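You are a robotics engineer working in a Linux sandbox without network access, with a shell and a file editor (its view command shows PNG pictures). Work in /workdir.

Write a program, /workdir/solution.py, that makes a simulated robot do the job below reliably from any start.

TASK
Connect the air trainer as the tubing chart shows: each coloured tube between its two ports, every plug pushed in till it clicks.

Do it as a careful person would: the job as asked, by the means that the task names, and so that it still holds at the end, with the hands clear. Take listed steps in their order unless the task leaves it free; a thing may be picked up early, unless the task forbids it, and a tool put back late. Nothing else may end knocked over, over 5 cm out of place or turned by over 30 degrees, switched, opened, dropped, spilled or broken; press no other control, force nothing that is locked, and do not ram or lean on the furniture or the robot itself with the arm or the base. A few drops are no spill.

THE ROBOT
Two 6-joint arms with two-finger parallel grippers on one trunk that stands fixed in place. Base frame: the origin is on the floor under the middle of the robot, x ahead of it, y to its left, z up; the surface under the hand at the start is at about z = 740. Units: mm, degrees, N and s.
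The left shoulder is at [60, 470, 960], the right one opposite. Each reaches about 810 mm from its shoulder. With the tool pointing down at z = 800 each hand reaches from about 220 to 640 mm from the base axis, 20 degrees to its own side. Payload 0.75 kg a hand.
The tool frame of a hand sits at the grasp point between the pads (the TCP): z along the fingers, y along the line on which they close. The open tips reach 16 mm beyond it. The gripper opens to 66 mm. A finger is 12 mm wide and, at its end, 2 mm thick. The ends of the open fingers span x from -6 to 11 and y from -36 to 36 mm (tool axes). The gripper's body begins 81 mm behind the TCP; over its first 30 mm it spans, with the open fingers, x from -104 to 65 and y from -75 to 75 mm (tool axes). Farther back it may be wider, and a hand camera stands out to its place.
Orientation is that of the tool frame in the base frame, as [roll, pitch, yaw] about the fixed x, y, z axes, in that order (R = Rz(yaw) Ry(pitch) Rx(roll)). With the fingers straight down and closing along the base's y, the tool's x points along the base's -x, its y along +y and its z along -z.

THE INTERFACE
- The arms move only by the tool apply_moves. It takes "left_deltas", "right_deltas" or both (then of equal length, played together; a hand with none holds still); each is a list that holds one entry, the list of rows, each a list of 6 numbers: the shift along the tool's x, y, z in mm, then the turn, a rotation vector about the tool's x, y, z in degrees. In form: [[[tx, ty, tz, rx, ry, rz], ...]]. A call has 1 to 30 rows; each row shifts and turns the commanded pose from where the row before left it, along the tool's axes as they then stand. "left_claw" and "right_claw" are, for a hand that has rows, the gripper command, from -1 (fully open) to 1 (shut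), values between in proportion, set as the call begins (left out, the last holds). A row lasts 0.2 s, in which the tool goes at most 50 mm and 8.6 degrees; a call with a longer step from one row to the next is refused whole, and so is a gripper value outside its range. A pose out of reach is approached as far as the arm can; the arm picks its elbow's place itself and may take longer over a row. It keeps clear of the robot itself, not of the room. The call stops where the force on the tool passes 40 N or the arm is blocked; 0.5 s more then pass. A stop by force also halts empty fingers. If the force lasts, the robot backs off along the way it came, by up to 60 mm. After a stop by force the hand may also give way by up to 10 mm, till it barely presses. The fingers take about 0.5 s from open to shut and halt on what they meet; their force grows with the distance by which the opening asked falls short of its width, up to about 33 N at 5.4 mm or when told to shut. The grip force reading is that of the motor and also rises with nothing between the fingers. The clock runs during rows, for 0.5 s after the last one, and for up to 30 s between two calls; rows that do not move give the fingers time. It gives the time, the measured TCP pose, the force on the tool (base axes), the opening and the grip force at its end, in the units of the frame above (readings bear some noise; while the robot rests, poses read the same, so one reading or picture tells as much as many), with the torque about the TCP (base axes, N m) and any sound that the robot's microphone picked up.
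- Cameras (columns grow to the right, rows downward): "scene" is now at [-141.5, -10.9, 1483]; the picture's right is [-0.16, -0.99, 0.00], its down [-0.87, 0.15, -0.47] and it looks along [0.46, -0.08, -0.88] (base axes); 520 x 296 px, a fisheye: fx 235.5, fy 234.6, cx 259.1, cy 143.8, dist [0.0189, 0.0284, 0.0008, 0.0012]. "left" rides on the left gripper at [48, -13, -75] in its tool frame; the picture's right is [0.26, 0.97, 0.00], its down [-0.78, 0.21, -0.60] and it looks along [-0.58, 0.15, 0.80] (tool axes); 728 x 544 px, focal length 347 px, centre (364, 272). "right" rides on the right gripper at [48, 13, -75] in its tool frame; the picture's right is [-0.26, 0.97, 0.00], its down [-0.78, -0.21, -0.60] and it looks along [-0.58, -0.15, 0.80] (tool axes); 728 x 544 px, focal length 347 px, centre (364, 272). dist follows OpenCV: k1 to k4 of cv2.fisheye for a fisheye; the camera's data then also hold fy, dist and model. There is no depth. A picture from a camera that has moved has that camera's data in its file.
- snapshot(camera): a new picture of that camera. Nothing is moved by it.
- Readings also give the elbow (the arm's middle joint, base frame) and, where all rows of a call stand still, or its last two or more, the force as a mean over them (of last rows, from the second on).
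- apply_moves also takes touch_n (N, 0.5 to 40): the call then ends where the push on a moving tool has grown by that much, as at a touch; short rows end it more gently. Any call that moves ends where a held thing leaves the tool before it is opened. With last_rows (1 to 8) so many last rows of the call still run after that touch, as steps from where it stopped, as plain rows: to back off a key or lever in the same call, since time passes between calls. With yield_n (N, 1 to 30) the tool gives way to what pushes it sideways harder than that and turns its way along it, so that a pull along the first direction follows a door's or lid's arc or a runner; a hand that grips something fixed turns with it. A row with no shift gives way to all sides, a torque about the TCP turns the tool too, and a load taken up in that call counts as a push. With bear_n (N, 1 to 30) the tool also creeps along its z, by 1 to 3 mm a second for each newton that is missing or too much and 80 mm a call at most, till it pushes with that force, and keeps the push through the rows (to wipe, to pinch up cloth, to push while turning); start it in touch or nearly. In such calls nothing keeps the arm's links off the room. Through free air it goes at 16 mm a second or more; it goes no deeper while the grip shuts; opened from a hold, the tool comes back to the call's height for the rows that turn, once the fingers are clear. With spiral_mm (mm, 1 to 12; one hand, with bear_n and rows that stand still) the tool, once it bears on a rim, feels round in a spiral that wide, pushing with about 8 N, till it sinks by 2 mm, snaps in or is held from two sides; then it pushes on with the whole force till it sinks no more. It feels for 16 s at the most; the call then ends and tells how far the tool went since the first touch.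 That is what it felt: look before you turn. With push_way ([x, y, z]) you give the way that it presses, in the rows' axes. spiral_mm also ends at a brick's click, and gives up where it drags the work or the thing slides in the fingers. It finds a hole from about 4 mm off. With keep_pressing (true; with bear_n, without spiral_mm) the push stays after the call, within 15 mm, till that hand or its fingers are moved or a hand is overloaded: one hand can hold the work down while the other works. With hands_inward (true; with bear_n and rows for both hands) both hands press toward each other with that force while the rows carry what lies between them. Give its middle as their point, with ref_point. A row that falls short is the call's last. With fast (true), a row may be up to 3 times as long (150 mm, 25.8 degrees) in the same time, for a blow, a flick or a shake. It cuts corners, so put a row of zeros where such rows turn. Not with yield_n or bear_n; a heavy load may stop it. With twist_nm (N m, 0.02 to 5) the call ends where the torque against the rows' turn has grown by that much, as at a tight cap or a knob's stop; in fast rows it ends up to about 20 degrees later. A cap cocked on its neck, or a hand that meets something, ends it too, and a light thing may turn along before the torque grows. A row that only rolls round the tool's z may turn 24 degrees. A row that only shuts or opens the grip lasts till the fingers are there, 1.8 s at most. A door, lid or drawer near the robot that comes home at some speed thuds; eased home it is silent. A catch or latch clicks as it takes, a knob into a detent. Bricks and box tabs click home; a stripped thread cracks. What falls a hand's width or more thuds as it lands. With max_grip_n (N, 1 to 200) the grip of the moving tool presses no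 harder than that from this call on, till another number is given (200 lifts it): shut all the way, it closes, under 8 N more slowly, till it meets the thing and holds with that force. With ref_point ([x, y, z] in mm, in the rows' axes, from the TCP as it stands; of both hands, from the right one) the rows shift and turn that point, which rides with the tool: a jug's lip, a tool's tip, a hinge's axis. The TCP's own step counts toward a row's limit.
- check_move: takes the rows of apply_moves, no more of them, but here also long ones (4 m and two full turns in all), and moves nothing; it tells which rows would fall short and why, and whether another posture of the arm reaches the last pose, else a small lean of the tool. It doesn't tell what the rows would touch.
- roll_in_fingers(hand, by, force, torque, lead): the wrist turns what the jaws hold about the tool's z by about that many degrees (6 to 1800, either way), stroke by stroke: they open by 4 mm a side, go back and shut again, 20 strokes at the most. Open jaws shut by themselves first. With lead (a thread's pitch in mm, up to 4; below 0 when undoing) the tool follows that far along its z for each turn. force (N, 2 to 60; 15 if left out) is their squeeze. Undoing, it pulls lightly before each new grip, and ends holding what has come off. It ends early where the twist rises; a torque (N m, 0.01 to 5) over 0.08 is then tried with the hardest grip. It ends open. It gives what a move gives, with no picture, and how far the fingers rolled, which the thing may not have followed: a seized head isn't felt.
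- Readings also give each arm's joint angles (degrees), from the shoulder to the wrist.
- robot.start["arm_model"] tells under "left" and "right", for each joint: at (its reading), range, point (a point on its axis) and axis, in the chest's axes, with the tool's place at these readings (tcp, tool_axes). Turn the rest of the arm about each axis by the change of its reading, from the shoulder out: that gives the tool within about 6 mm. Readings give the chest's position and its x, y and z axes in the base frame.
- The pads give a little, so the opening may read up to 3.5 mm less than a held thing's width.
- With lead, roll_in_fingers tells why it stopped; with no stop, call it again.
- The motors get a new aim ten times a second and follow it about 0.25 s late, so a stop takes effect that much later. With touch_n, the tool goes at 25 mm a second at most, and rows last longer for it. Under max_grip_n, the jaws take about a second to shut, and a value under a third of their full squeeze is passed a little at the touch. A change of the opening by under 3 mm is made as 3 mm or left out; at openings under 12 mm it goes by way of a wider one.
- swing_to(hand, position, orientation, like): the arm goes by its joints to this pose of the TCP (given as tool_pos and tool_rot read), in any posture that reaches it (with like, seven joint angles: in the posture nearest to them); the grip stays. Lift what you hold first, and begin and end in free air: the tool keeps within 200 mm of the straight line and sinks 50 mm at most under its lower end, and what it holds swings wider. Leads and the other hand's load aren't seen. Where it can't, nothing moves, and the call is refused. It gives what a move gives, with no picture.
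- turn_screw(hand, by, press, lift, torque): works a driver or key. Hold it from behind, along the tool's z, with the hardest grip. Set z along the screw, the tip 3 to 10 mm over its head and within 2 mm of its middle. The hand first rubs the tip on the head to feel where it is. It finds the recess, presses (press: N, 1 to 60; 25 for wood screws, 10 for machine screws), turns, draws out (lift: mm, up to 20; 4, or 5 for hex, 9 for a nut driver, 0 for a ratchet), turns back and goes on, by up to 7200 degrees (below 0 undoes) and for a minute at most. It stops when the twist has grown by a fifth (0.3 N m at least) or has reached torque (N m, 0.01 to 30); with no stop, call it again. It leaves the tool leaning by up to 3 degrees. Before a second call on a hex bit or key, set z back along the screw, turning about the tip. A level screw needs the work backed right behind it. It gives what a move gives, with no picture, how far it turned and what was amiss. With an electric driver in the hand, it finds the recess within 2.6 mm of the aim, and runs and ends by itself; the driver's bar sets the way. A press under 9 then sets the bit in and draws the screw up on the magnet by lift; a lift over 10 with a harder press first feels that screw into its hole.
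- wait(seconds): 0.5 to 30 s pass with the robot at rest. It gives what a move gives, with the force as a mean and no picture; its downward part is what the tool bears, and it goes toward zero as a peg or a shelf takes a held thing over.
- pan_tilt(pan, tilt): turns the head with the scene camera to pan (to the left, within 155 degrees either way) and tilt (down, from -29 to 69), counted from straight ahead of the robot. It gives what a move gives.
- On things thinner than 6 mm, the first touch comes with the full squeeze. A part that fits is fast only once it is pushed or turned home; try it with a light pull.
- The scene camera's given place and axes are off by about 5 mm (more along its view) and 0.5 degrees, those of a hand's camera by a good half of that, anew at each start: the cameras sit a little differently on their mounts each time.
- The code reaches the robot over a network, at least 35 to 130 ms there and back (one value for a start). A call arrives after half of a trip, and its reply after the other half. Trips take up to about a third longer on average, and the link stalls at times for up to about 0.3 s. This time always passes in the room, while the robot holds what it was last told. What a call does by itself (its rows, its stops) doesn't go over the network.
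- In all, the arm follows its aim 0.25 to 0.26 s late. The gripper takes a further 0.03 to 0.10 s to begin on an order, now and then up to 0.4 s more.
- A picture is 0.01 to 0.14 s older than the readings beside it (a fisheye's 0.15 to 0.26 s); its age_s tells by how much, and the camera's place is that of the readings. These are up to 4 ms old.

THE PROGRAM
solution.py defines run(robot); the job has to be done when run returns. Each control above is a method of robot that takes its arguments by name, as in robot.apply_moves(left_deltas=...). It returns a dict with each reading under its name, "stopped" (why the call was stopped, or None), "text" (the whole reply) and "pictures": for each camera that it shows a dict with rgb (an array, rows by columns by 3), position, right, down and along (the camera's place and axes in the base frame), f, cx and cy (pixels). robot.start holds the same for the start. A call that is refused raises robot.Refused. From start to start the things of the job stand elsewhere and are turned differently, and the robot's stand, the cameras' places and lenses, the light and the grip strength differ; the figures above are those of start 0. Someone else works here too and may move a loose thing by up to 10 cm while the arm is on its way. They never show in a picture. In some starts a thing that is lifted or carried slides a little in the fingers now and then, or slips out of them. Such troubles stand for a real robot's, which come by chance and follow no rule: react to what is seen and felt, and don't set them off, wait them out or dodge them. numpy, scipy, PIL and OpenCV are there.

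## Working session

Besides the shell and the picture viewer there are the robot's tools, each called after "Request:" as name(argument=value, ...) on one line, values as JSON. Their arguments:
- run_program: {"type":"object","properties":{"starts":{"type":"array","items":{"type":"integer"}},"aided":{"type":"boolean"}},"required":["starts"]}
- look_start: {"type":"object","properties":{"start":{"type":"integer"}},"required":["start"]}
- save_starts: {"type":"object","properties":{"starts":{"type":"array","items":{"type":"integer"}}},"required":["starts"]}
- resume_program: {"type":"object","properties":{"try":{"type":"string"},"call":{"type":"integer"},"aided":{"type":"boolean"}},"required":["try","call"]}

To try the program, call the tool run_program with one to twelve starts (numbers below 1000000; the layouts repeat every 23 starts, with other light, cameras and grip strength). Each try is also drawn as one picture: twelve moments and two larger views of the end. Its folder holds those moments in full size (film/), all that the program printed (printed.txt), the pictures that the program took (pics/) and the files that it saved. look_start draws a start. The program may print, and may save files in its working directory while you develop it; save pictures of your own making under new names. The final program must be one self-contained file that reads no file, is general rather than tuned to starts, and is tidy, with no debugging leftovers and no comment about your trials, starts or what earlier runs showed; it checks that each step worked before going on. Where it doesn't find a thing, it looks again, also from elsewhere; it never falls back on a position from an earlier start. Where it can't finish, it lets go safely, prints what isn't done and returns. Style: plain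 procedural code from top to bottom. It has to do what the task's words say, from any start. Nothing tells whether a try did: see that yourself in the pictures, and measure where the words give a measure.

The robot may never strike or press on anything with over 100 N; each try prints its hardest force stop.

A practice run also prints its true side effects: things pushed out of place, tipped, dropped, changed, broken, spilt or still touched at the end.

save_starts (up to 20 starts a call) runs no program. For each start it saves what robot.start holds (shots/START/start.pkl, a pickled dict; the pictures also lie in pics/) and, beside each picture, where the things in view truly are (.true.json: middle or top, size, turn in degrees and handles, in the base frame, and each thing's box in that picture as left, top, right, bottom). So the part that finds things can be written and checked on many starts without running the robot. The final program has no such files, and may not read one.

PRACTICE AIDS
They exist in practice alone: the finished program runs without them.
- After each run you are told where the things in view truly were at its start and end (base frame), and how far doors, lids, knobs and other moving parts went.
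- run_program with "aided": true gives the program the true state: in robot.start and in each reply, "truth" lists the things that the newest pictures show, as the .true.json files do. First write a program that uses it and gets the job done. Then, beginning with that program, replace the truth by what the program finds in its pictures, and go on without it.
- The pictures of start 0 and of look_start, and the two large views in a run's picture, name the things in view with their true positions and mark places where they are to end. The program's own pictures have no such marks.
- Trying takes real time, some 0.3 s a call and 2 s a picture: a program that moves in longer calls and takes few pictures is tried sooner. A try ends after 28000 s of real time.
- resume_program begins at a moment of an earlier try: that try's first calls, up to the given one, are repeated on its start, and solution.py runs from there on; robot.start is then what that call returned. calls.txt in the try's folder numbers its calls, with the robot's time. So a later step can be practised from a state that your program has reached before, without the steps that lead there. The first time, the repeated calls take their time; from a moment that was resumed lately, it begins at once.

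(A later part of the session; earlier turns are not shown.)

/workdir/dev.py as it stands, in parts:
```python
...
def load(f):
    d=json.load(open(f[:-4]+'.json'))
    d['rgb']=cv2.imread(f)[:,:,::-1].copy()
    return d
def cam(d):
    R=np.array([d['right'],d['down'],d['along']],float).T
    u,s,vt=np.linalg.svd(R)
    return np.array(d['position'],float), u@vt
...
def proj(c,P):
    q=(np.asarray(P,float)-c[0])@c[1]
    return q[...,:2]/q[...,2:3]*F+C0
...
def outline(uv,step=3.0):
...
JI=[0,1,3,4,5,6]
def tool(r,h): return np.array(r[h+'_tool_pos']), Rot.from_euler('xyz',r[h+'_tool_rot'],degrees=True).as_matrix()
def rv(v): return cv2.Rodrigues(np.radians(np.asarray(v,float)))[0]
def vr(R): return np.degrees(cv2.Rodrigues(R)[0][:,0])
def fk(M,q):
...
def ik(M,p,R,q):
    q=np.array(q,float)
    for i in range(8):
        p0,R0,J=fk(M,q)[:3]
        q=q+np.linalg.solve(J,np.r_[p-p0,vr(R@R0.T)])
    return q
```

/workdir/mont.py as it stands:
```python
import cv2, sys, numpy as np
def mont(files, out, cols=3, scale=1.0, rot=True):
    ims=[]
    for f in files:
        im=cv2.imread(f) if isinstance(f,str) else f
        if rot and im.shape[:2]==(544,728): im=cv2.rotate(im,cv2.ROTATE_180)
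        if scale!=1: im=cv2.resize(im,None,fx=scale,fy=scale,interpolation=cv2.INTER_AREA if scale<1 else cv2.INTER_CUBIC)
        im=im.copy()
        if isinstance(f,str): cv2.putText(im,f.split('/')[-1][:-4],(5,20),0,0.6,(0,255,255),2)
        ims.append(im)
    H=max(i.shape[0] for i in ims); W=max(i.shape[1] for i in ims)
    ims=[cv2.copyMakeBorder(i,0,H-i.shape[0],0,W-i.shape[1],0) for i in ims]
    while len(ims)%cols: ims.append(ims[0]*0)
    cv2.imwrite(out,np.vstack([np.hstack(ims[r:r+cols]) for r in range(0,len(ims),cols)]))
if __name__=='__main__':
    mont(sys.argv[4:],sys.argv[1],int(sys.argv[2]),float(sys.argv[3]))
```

```bash
cd /workdir; cat > fr1.py <<'EOF'
from dev import *
np.set_printoptions(precision=3,suppress=True,linewidth=220,sign=' ',floatmode='fixed')
for run,s,hs in (('007_start0',0,['left']),('006_start0',0,['left','right']),('006_start5',5,['left','right']),('006_start9',9,['left','right'])):
  log=pickle.load(open(f'runs/{run}/log.pkl','rb')); st=pickle.load(open(f'shots/{s}/start.pkl','rb'))
  for h in hs:
    M=st['arm_model'][h]; p0,R0=tool(st,h)
    L=[r for r in log if r.get('hand',h)==h]
    Q=[];T=[]
    for r in L:
        q=ik(M,*tool(r,h),np.array(r[h+'_joint angles'])[JI]); J=fk(M,q)[2]
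        Q.append(q); T.append(J[:3].T@r[h+'_force']*180/np.pi/1000+J[3:].T@r[h+'_torque'])
    Q=np.array(Q);T=np.array(T)
    def lag(x):
        E=rv(x[3:6])
        return np.array([ik(M,p0+x[:3]+E@(r['cmd'][h][0]-p0),E@r['cmd'][h][1],q)-q for r,q in zip(L,Q)])
    e0=lag(np.zeros(6)); De=np.stack([(lag(np.eye(6)[i]*0.5)-e0)*2 for i in range(6)],-1)
    def res(x): return ((e0+De@x[:6]-T*x[6:12])*[1,1,1,.3,.3,.3]).ravel()
    x=least_squares(res,np.zeros(12)).x
    e=e0+De@x[:6]
    print(run,h,'E',x[:6],'cmd0 rot',Rot.from_matrix(rv(x[3:6])@R0).as_euler('xyz',degrees=True))
    print('   K',1/x[6:12],'res',(e-T*x[6:12]).std(0))
    dq=np.diff(Q,axis=0)
    if run[2]=='6':
        for sg in (1,-1):
            print('   lag',sg,np.array([e[1:,j][dq[:,j]*sg>1].mean() for j in range(6)]),np.array([e[1:,j][dq[:,j]*sg>1].std() for j in range(6)]),'tau',np.array([T[1:,j][dq[:,j]*sg>1].mean() for j in range(6)]))
EOF
python3 fr1.py
```

```text
007_start0 left E [ 0.903 -1.173  1.643 -0.295  0.391  0.284] cmd0 rot [ 179.295   -1.090 -179.921]
   K [-11.451  -1.926  -3.158   1.058 -17.950  -0.145] res [ 0.303  0.431  0.224  0.280  0.153  0.289]
006_start0 left E [ 0.013 -1.064  0.975 -0.133  0.081  0.177] cmd0 rot [179.133  -0.780 179.976]
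   K [  8.997  -8.245  -2.999   2.537 -13.683  -0.161] res [ 0.286  0.598  0.367  0.477  0.260  0.496]
   lag 1 [ 0.237  0.353  0.334  0.172  0.135  0.507] [ 0.141  0.224  0.293  0.410  0.196  0.530] tau [-0.043  0.428 -0.957  0.039  0.433 -0.040]
   lag -1 [-0.206 -0.679 -0.582 -0.015 -0.161 -0.199] [ 0.245  0.529  0.315  0.514  0.238  0.514] tau [-0.184  0.342  1.547 -0.034  0.040  0.045]
006_start0 right E [ 0.165  0.542 -0.212 -0.113 -0.114  0.034] cmd0 rot [-179.086   -0.686 -179.768]
   K [-6.161 -2.395 -3.380 14.678 27.060 -0.202] res [ 0.286  0.521  0.258  0.564  0.278  0.572]
   lag 1 [ 0.255  0.264  0.215 -0.183  0.137  0.207] [ 0.144  0.122  0.402  0.480  0.218  0.646] tau [-0.261  0.152 -0.616  0.048  0.396 -0.028]
   lag -1 [-0.272 -0.669 -0.370 -0.152  0.001 -0.326] [ 0.151  0.417  0.198  0.653  0.317  0.463] tau [-0.100  0.422  1.214 -0.022  0.041  0.044]
006_start5 left E [ 0.781 -0.820  0.195 -0.169  0.185  0.124] cmd0 rot [179.269  -0.985 179.922]
   K [ 8.835 -3.764 -2.751  0.639  6.131 -0.200] res [ 0.209  0.483  0.226  0.465  0.299  0.490]
   lag 1 [ 0.149  0.345  0.327 -0.031  0.039  0.360] [ 0.112  0.097  0.289  0.592  0.259  0.522] tau [ 0.144  0.267 -0.924  0.067  0.476 -0.041]
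   lag -1 [-0.211 -0.576 -0.476 -0.169 -0.138 -0.031] [ 0.141  0.260  0.239  0.494  0.263  0.489] tau [-0.105  0.325  1.237 -0.031 -0.366  0.028]
006_start5 right E [ 0.162 -0.705 -2.085 -0.069  0.103 -0.362] cmd0 rot [-178.832   -1.003 -179.963]
   K [-47.894  -8.311  -3.318   1.667  12.059  -0.209] res [ 0.248  0.726  0.507  0.410  0.329  0.351]
   lag 1 [ 0.115  0.588  0.482  0.154  0.125  0.493] [ 0.124  0.377  0.373  0.302  0.254  0.328] tau [-0.172  0.033 -1.028  0.066  0.808 -0.015]
   lag -1 [-0.265 -0.513 -0.382 -0.144 -0.274  0.052] [ 0.192  0.611  0.551  0.355  0.349  0.301] tau [-0.015  0.368  1.158 -0.028 -0.522  0.022]
006_start9 left E [ 0.463 -1.308 -0.428 -0.164  0.175  0.275] cmd0 rot [ 179.464   -1.175 -179.828]
   K [17.150 -2.020 -5.671 -0.830 -4.697 -1.285] res [ 0.240  0.562  0.282  0.554  0.280  0.452]
   lag 1 [ 0.194  0.334  0.140 -0.065 -0.126  0.294] [ 0.133  0.170  0.239  0.550  0.353  0.389] tau [ 0.209  0.275 -1.040  0.088  0.408 -0.029]
   lag -1 [-0.145 -0.511 -0.302  0.176  0.007  0.271] [ 0.230  0.530  0.228  0.597  0.284  0.480] tau [ 0.101  0.231  1.352 -0.069 -0.282  0.040]
006_start9 right E [ 0.826 -0.680  3.140  0.632  0.292 -0.647] cmd0 rot [179.968  -0.690 179.859]
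   K [ 4.859 -1.828 -3.944  0.509 31.449 -0.387] res [ 0.166  0.592  0.550  0.344  0.356  0.416]
   lag 1 [ 0.065  0.202  0.037  0.489  0.238  0.494] [ 0.106  0.386  0.313  0.174  0.345  0.466] tau [-0.196  0.227 -0.691  0.064  0.818 -0.024]
   lag -1 [-0.172 -0.847 -0.474  0.377  0.042  0.213] [ 0.150  0.176  0.666  0.391  0.368  0.167] tau [-0.121  0.268  1.345  0.006 -0.014  0.046]
```

```bash
cd /workdir; python3 - <<'EOF'
from dev import *
from mont import mont
np.set_printoptions(precision=4,suppress=True,linewidth=220)
ims=[]
for h,sg in (('left',1),('right',-1)):
    Ms=[]
    for s in range(25):
        st=pickle.load(open(f'shots/{s}/start.pkl','rb')); p,R=tool(st,h); c=cam(st['pictures'][h])
        Ms.append((R.T@(c[0]-p),R.T@c[1]))
    mp=np.mean([m[0] for m in Ms],0); mR=Rot.from_matrix([m[1] for m in Ms]).mean().as_matrix()
    print(h,mp,np.std([m[0] for m in Ms],0)); print(mR.T)
    for fy in (33,-33):
        X,Z=np.meshgrid(np.arange(-45,35,0.2),np.arange(-45,25,0.2))
        uv=(proj((mp,mR),np.stack([X,X*0+fy,Z],-1))-0.5).astype(np.float32)
        A=[cv2.remap(load(f'shots/{s}/pics/000_{h}.png')['rgb'],uv[...,0],uv[...,1],cv2.INTER_LINEAR) for s in range(25)]
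        row=[np.mean(A,0).astype(np.uint8),A[4],A[5]]
        for im in row:
            im=(255*(im[:,:,::-1]/255.)**0.6).astype(np.uint8).copy()
            for x in range(-40,35,10):
                for z in range(-40,25,10): cv2.circle(im,(int((x+45)*5),int((z+45)*5)),3 if x==z==0 else 1,(0,0,255),-1)
            ims.append(im)
mont(ims[:6]+[ims[6],ims[9]],'tmp/a.png',4,1,False)
EOF
```

```text
left [ 48.3367 -12.7879 -74.2969] [0.4463 0.3736 0.2176]
[[ 0.256   0.9667 -0.0003]
 [-0.7759  0.2053 -0.5966]
 [-0.5766  0.1529  0.8026]]
right [ 48.2223  12.9167 -73.5762] [0.7771 0.8571 0.2101]
[[-0.2561  0.9667 -0.0005]
 [-0.7759 -0.2058 -0.5964]
 [-0.5766 -0.1523  0.8027]]
```

View /workdir/tmp/a.png

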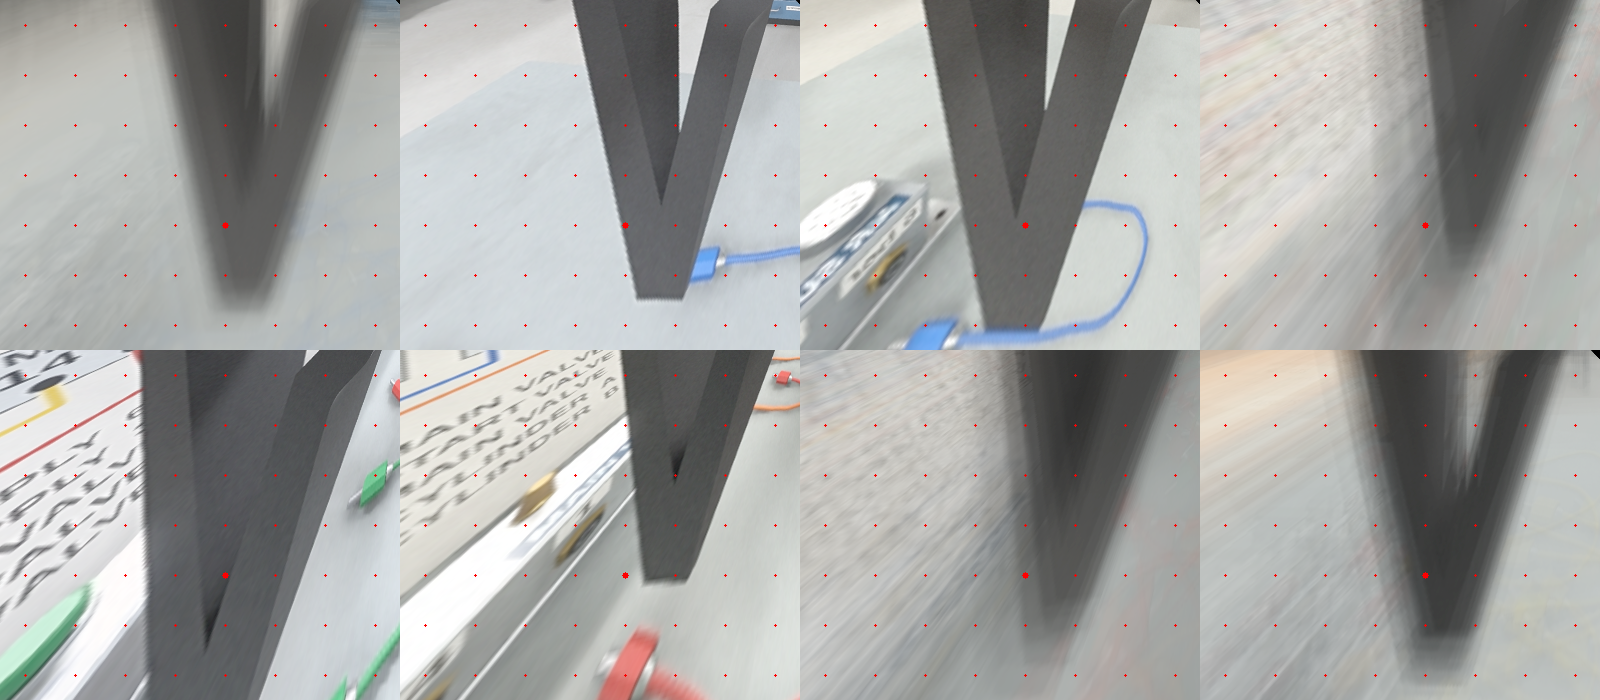

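```bash
cd /workdir; python3 - <<'EOF'
from dev import *
np.set_printoptions(precision=2,suppress=True,linewidth=220)
for s in (0,5,9):
    log=pickle.load(open(f'runs/006_start{s}/log.pkl','rb')); st=pickle.load(open(f'shots/{s}/start.pkl','rb'))
    for h in ('left','right'):
        L=[]
        for r in [st]+[r for r in log if r['hand']==h and r.get('pictures')]:
            p,R=tool(r,h); c=cam(r['pictures'][h]); L.append(np.r_[R.T@(c[0]-p),vr(R.T@c[1])])
        L=np.array(L); print(s,h,L[0],L[1:].mean(0),L[1:].std(0))
for s in range(0,25,3):
    st=pickle.load(open(f'shots/{s}/start.pkl','rb'))
    o=[]
    for h in ('left','right'):
        p,R=tool(st,h); c=cam(st['pictures'][h]); o.append(np.r_[R.T@(c[0]-p),vr(R.T@c[1])])
    print(s,*o)
EOF
```

```text
0 left [ 48.26 -12.67 -74.45 -31.21 -23.88  72.4 ] [ 48.6  -12.43 -74.49 -31.21 -23.95  72.44] [0.17 0.11 0.18 0.03 0.04 0.03]
0 right [ 47.08  13.54 -73.45 -25.71 -33.37 100.8 ] [ 47.93  13.4  -73.27 -25.71 -33.32 100.82] [0.32 0.33 0.19 0.03 0.05 0.02]
5 left [ 48.69 -12.2  -74.13 -31.12 -23.95  72.39] [ 48.68 -12.3  -74.44 -31.16 -23.91  72.44] [0.15 0.11 0.14 0.04 0.04 0.03]
5 right [ 47.05  13.02 -73.33 -25.67 -33.27 100.79] [ 47.62  13.29 -73.02 -25.68 -33.29 100.79] [0.36 0.31 0.23 0.04 0.04 0.03]
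9 left [ 48.17 -13.38 -74.14 -31.06 -24.    72.47] [ 48.08 -13.01 -74.31 -31.05 -23.96  72.43] [0.2  0.19 0.18 0.03 0.04 0.03]
9 right [ 48.91  12.05 -73.89 -25.56 -33.32 100.79] [ 49.17  12.26 -74.2  -25.59 -33.34 100.79] [0.2  0.21 0.21 0.03 0.05 0.03]
0 [ 48.26 -12.67 -74.45 -31.21 -23.88  72.4 ] [ 47.08  13.54 -73.45 -25.71 -33.37 100.8 ]
3 [ 48.73 -12.95 -74.16 -31.16 -24.    72.44] [ 48.3   14.04 -73.25 -25.66 -33.33 100.77]
6 [ 48.16 -13.02 -74.4  -31.18 -24.    72.52] [ 49.15  12.56 -73.47 -25.72 -33.34 100.88]
9 [ 48.17 -13.38 -74.14 -31.06 -24.    72.47] [ 48.91  12.05 -73.89 -25.56 -33.32 100.79]
12 [ 48.54 -12.64 -74.26 -31.05 -23.95  72.4 ] [ 48.05  13.89 -73.76 -25.64 -33.4  100.75]
15 [ 47.51 -12.29 -74.07 -31.16 -23.98  72.48] [ 47.64  11.55 -73.35 -25.66 -33.41 100.85]
18 [ 48.75 -13.03 -74.36 -31.27 -23.92  72.48] [ 48.42  13.93 -73.31 -25.81 -33.35 100.89]
21 [ 47.85 -12.69 -74.33 -31.27 -23.91  72.37] [ 48.99  11.45 -73.59 -25.83 -33.33 100.8 ]
24 [ 47.92 -12.69 -74.56 -31.18 -23.85  72.52] [ 48.06  11.96 -73.66 -25.64 -33.26 100.79]
```

```bash
cd /workdir; cat > fing.py <<'EOF'
from dev import *
from mont import mont
np.set_printoptions(precision=2,suppress=True,linewidth=220)
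V=[]
def mount(st,h):
    p,R=tool(st,h); c=cam(st['pictures'][h]); return np.array([48,-13 if h=='left' else 13,-75.]),R.T@c[1]
for s in range(25):
    st=pickle.load(open(f'shots/{s}/start.pkl','rb'))
    for h in ('left','right'):
        V.append((s*2+(h=='right'),mount(st,h),st['pictures'][h]['rgb'],st[h+'_grip_width']))
st=pickle.load(open(f'shots/0/start.pkl','rb'))
for r in pickle.load(open('runs/005_start0/log.pkl','rb')):
    for h in ('left','right'):
        if h in r.get('pictures',{}) and r[h+'_grip_width']>5: V.append((0+(h=='right'),mount(st,h),r['pictures'][h]['rgb'],r[h+'_grip_width']))
def fpts(g,w,sg):
    z0,a0,b0,sa,sb,d0,di,t0,stt,sb2=g[:10]; P=[]
    for L in (0,28):
        yi=w/2+d0+di*L
        P+=[(a0-sa*L,sg*yi,z0-L),(b0+sb*L,sg*yi,z0-L),(a0-sa*L*0.5,sg*(yi+t0+stt*L),z0-L),(b0+sb2*L,sg*(yi+t0+stt*L),z0-L)]
    return np.array(P)
G=np.r_[16,-1,8,.19,.31,0.5,0,2,.4,.25,np.zeros(300)]
def pr(v,G,sg):
    x=G[10+6*v[0]:16+6*v[0]]
    return proj((v[1][0]+x[:3],rv(x[3:])@v[1][1]),fpts(G,v[3],sg))-0.5
LG=[cv2.GaussianBlur(np.log(v[2].astype(np.float32).mean(2)+25),(0,0),1.0) for v in V]
GR=[cv2.GaussianBlur(v[2].astype(np.float32).mean(2),(0,0),1.0) for v in V]
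for it in range(12):
    rng=[22,22,16,12,8,6,4][min(it,6)]
    H=np.zeros((310,310)); b=np.zeros(310); al=[]
    for v,g,lg in zip(V,GR,LG):
        for sg in (1,-1):
            uv=pr(v,G,sg); I,J,T,N=outline(uv,4); k=(I<4)|(J<4); I,J,T,N=I[k],J[k],T[k],N[k]
            p=uv[I]*(1-T)+uv[J]*T; s=np.arange(-rng,rng+.1,0.25)
            q=(p[:,None]+N[:,None]*s[None,:,None]).astype(np.float32)
            pf=cv2.remap(g if it>5 else lg,q[...,0],q[...,1],cv2.INTER_LINEAR,borderMode=cv2.BORDER_REPLICATE)
            d=pf[:,8:]-pf[:,:-8]; e=s[4:-4][d.argmax(1)]; ok=d.max(1)>(15 if it>5 else 0.15)
            tgt=p+N*e[:,None]
            f=lambda G:(((lambda uv:uv[I]*(1-T)+uv[J]*T)(pr(v,G,sg))-tgt)*N).sum(1)[ok]
            r=f(G); idx=list(range(10))+list(range(10+6*v[0],16+6*v[0]))
            Jm=np.array([(f(G+np.eye(310)[i]*1e-3)-r)/1e-3 for i in idx]).T
            w=1/(1+(r/(rng/4))**2)/4; H[np.ix_(idx,idx)]+=Jm.T@(Jm*w[:,None]); b[idx]+=Jm.T@(w*r); al.append(r)
    pri=np.r_[np.zeros(10),np.tile([1/4,1/4,1/4,16,16,16],50)]; H+=np.diag(pri); b+=pri*G
    G-=np.linalg.solve(H+np.diag(np.r_[1,1,1,100,100,1,100,10,100,100,np.zeros(300)]),b)
    if it%3==2: print(G[:10],np.percentile(abs(np.concatenate(al)),[50,90]))
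X=G[10:].reshape(-1,6); print(X[0::2].mean(0),X[1::2].mean(0),X.std(0),abs(X).max(0)); print(X[[0,1,10,11,18,19]])
ims=[]
for v in [V[8],V[11],V[53],V[54],V[-1],V[-2]]:
    im=v[2][:,:,::-1].copy()
    for sg in (1,-1): cv2.polylines(im,[(cv2.convexHull(pr(v,G,sg).astype(np.float32))*16).astype(np.int32)],True,(0,255,255),1,cv2.LINE_AA,4)
    ims.append(cv2.rotate(im,cv2.ROTATE_180)[120:420,120:620])
mont(ims,'tmp/a.png',3,1,False)
EOF
python3 fing.py
```

```text
[16.13 -2.27  7.7   0.35  0.3   0.21  0.09  1.77  0.27  0.23] [0.5 2. ]
[15.62 -2.    7.94  0.35  0.28  0.03  0.09  1.74  0.35  0.2 ] [0.25 0.5 ]
[15.44 -1.89  8.05  0.35  0.28 -0.05  0.09  1.72  0.35  0.2 ] [0.25 0.5 ]
[15.44 -1.89  8.05  0.35  0.28 -0.05  0.09  1.72  0.35  0.2 ] [0.25 0.5 ]
[-0.37  0.69  0.61  0.01  0.   -0.06] [ 0.37 -0.5  -0.61  0.   -0.    0.05] [2.02 1.67 3.18 0.08 0.07 0.14] [5.34 3.65 6.37 0.2  0.16 0.3 ]
[[-0.65  2.59  0.4   0.06 -0.08 -0.2 ]
 [ 1.25  1.69  1.06 -0.02  0.01 -0.17]
 [ 2.04  3.44  1.99 -0.11  0.11 -0.01]
 [-0.54 -0.6  -3.84  0.04 -0.03  0.  ]
 [-0.68  1.15  0.05  0.01 -0.02 -0.12]
 [-0.46 -1.79  1.64 -0.08 -0.03  0.21]]
```

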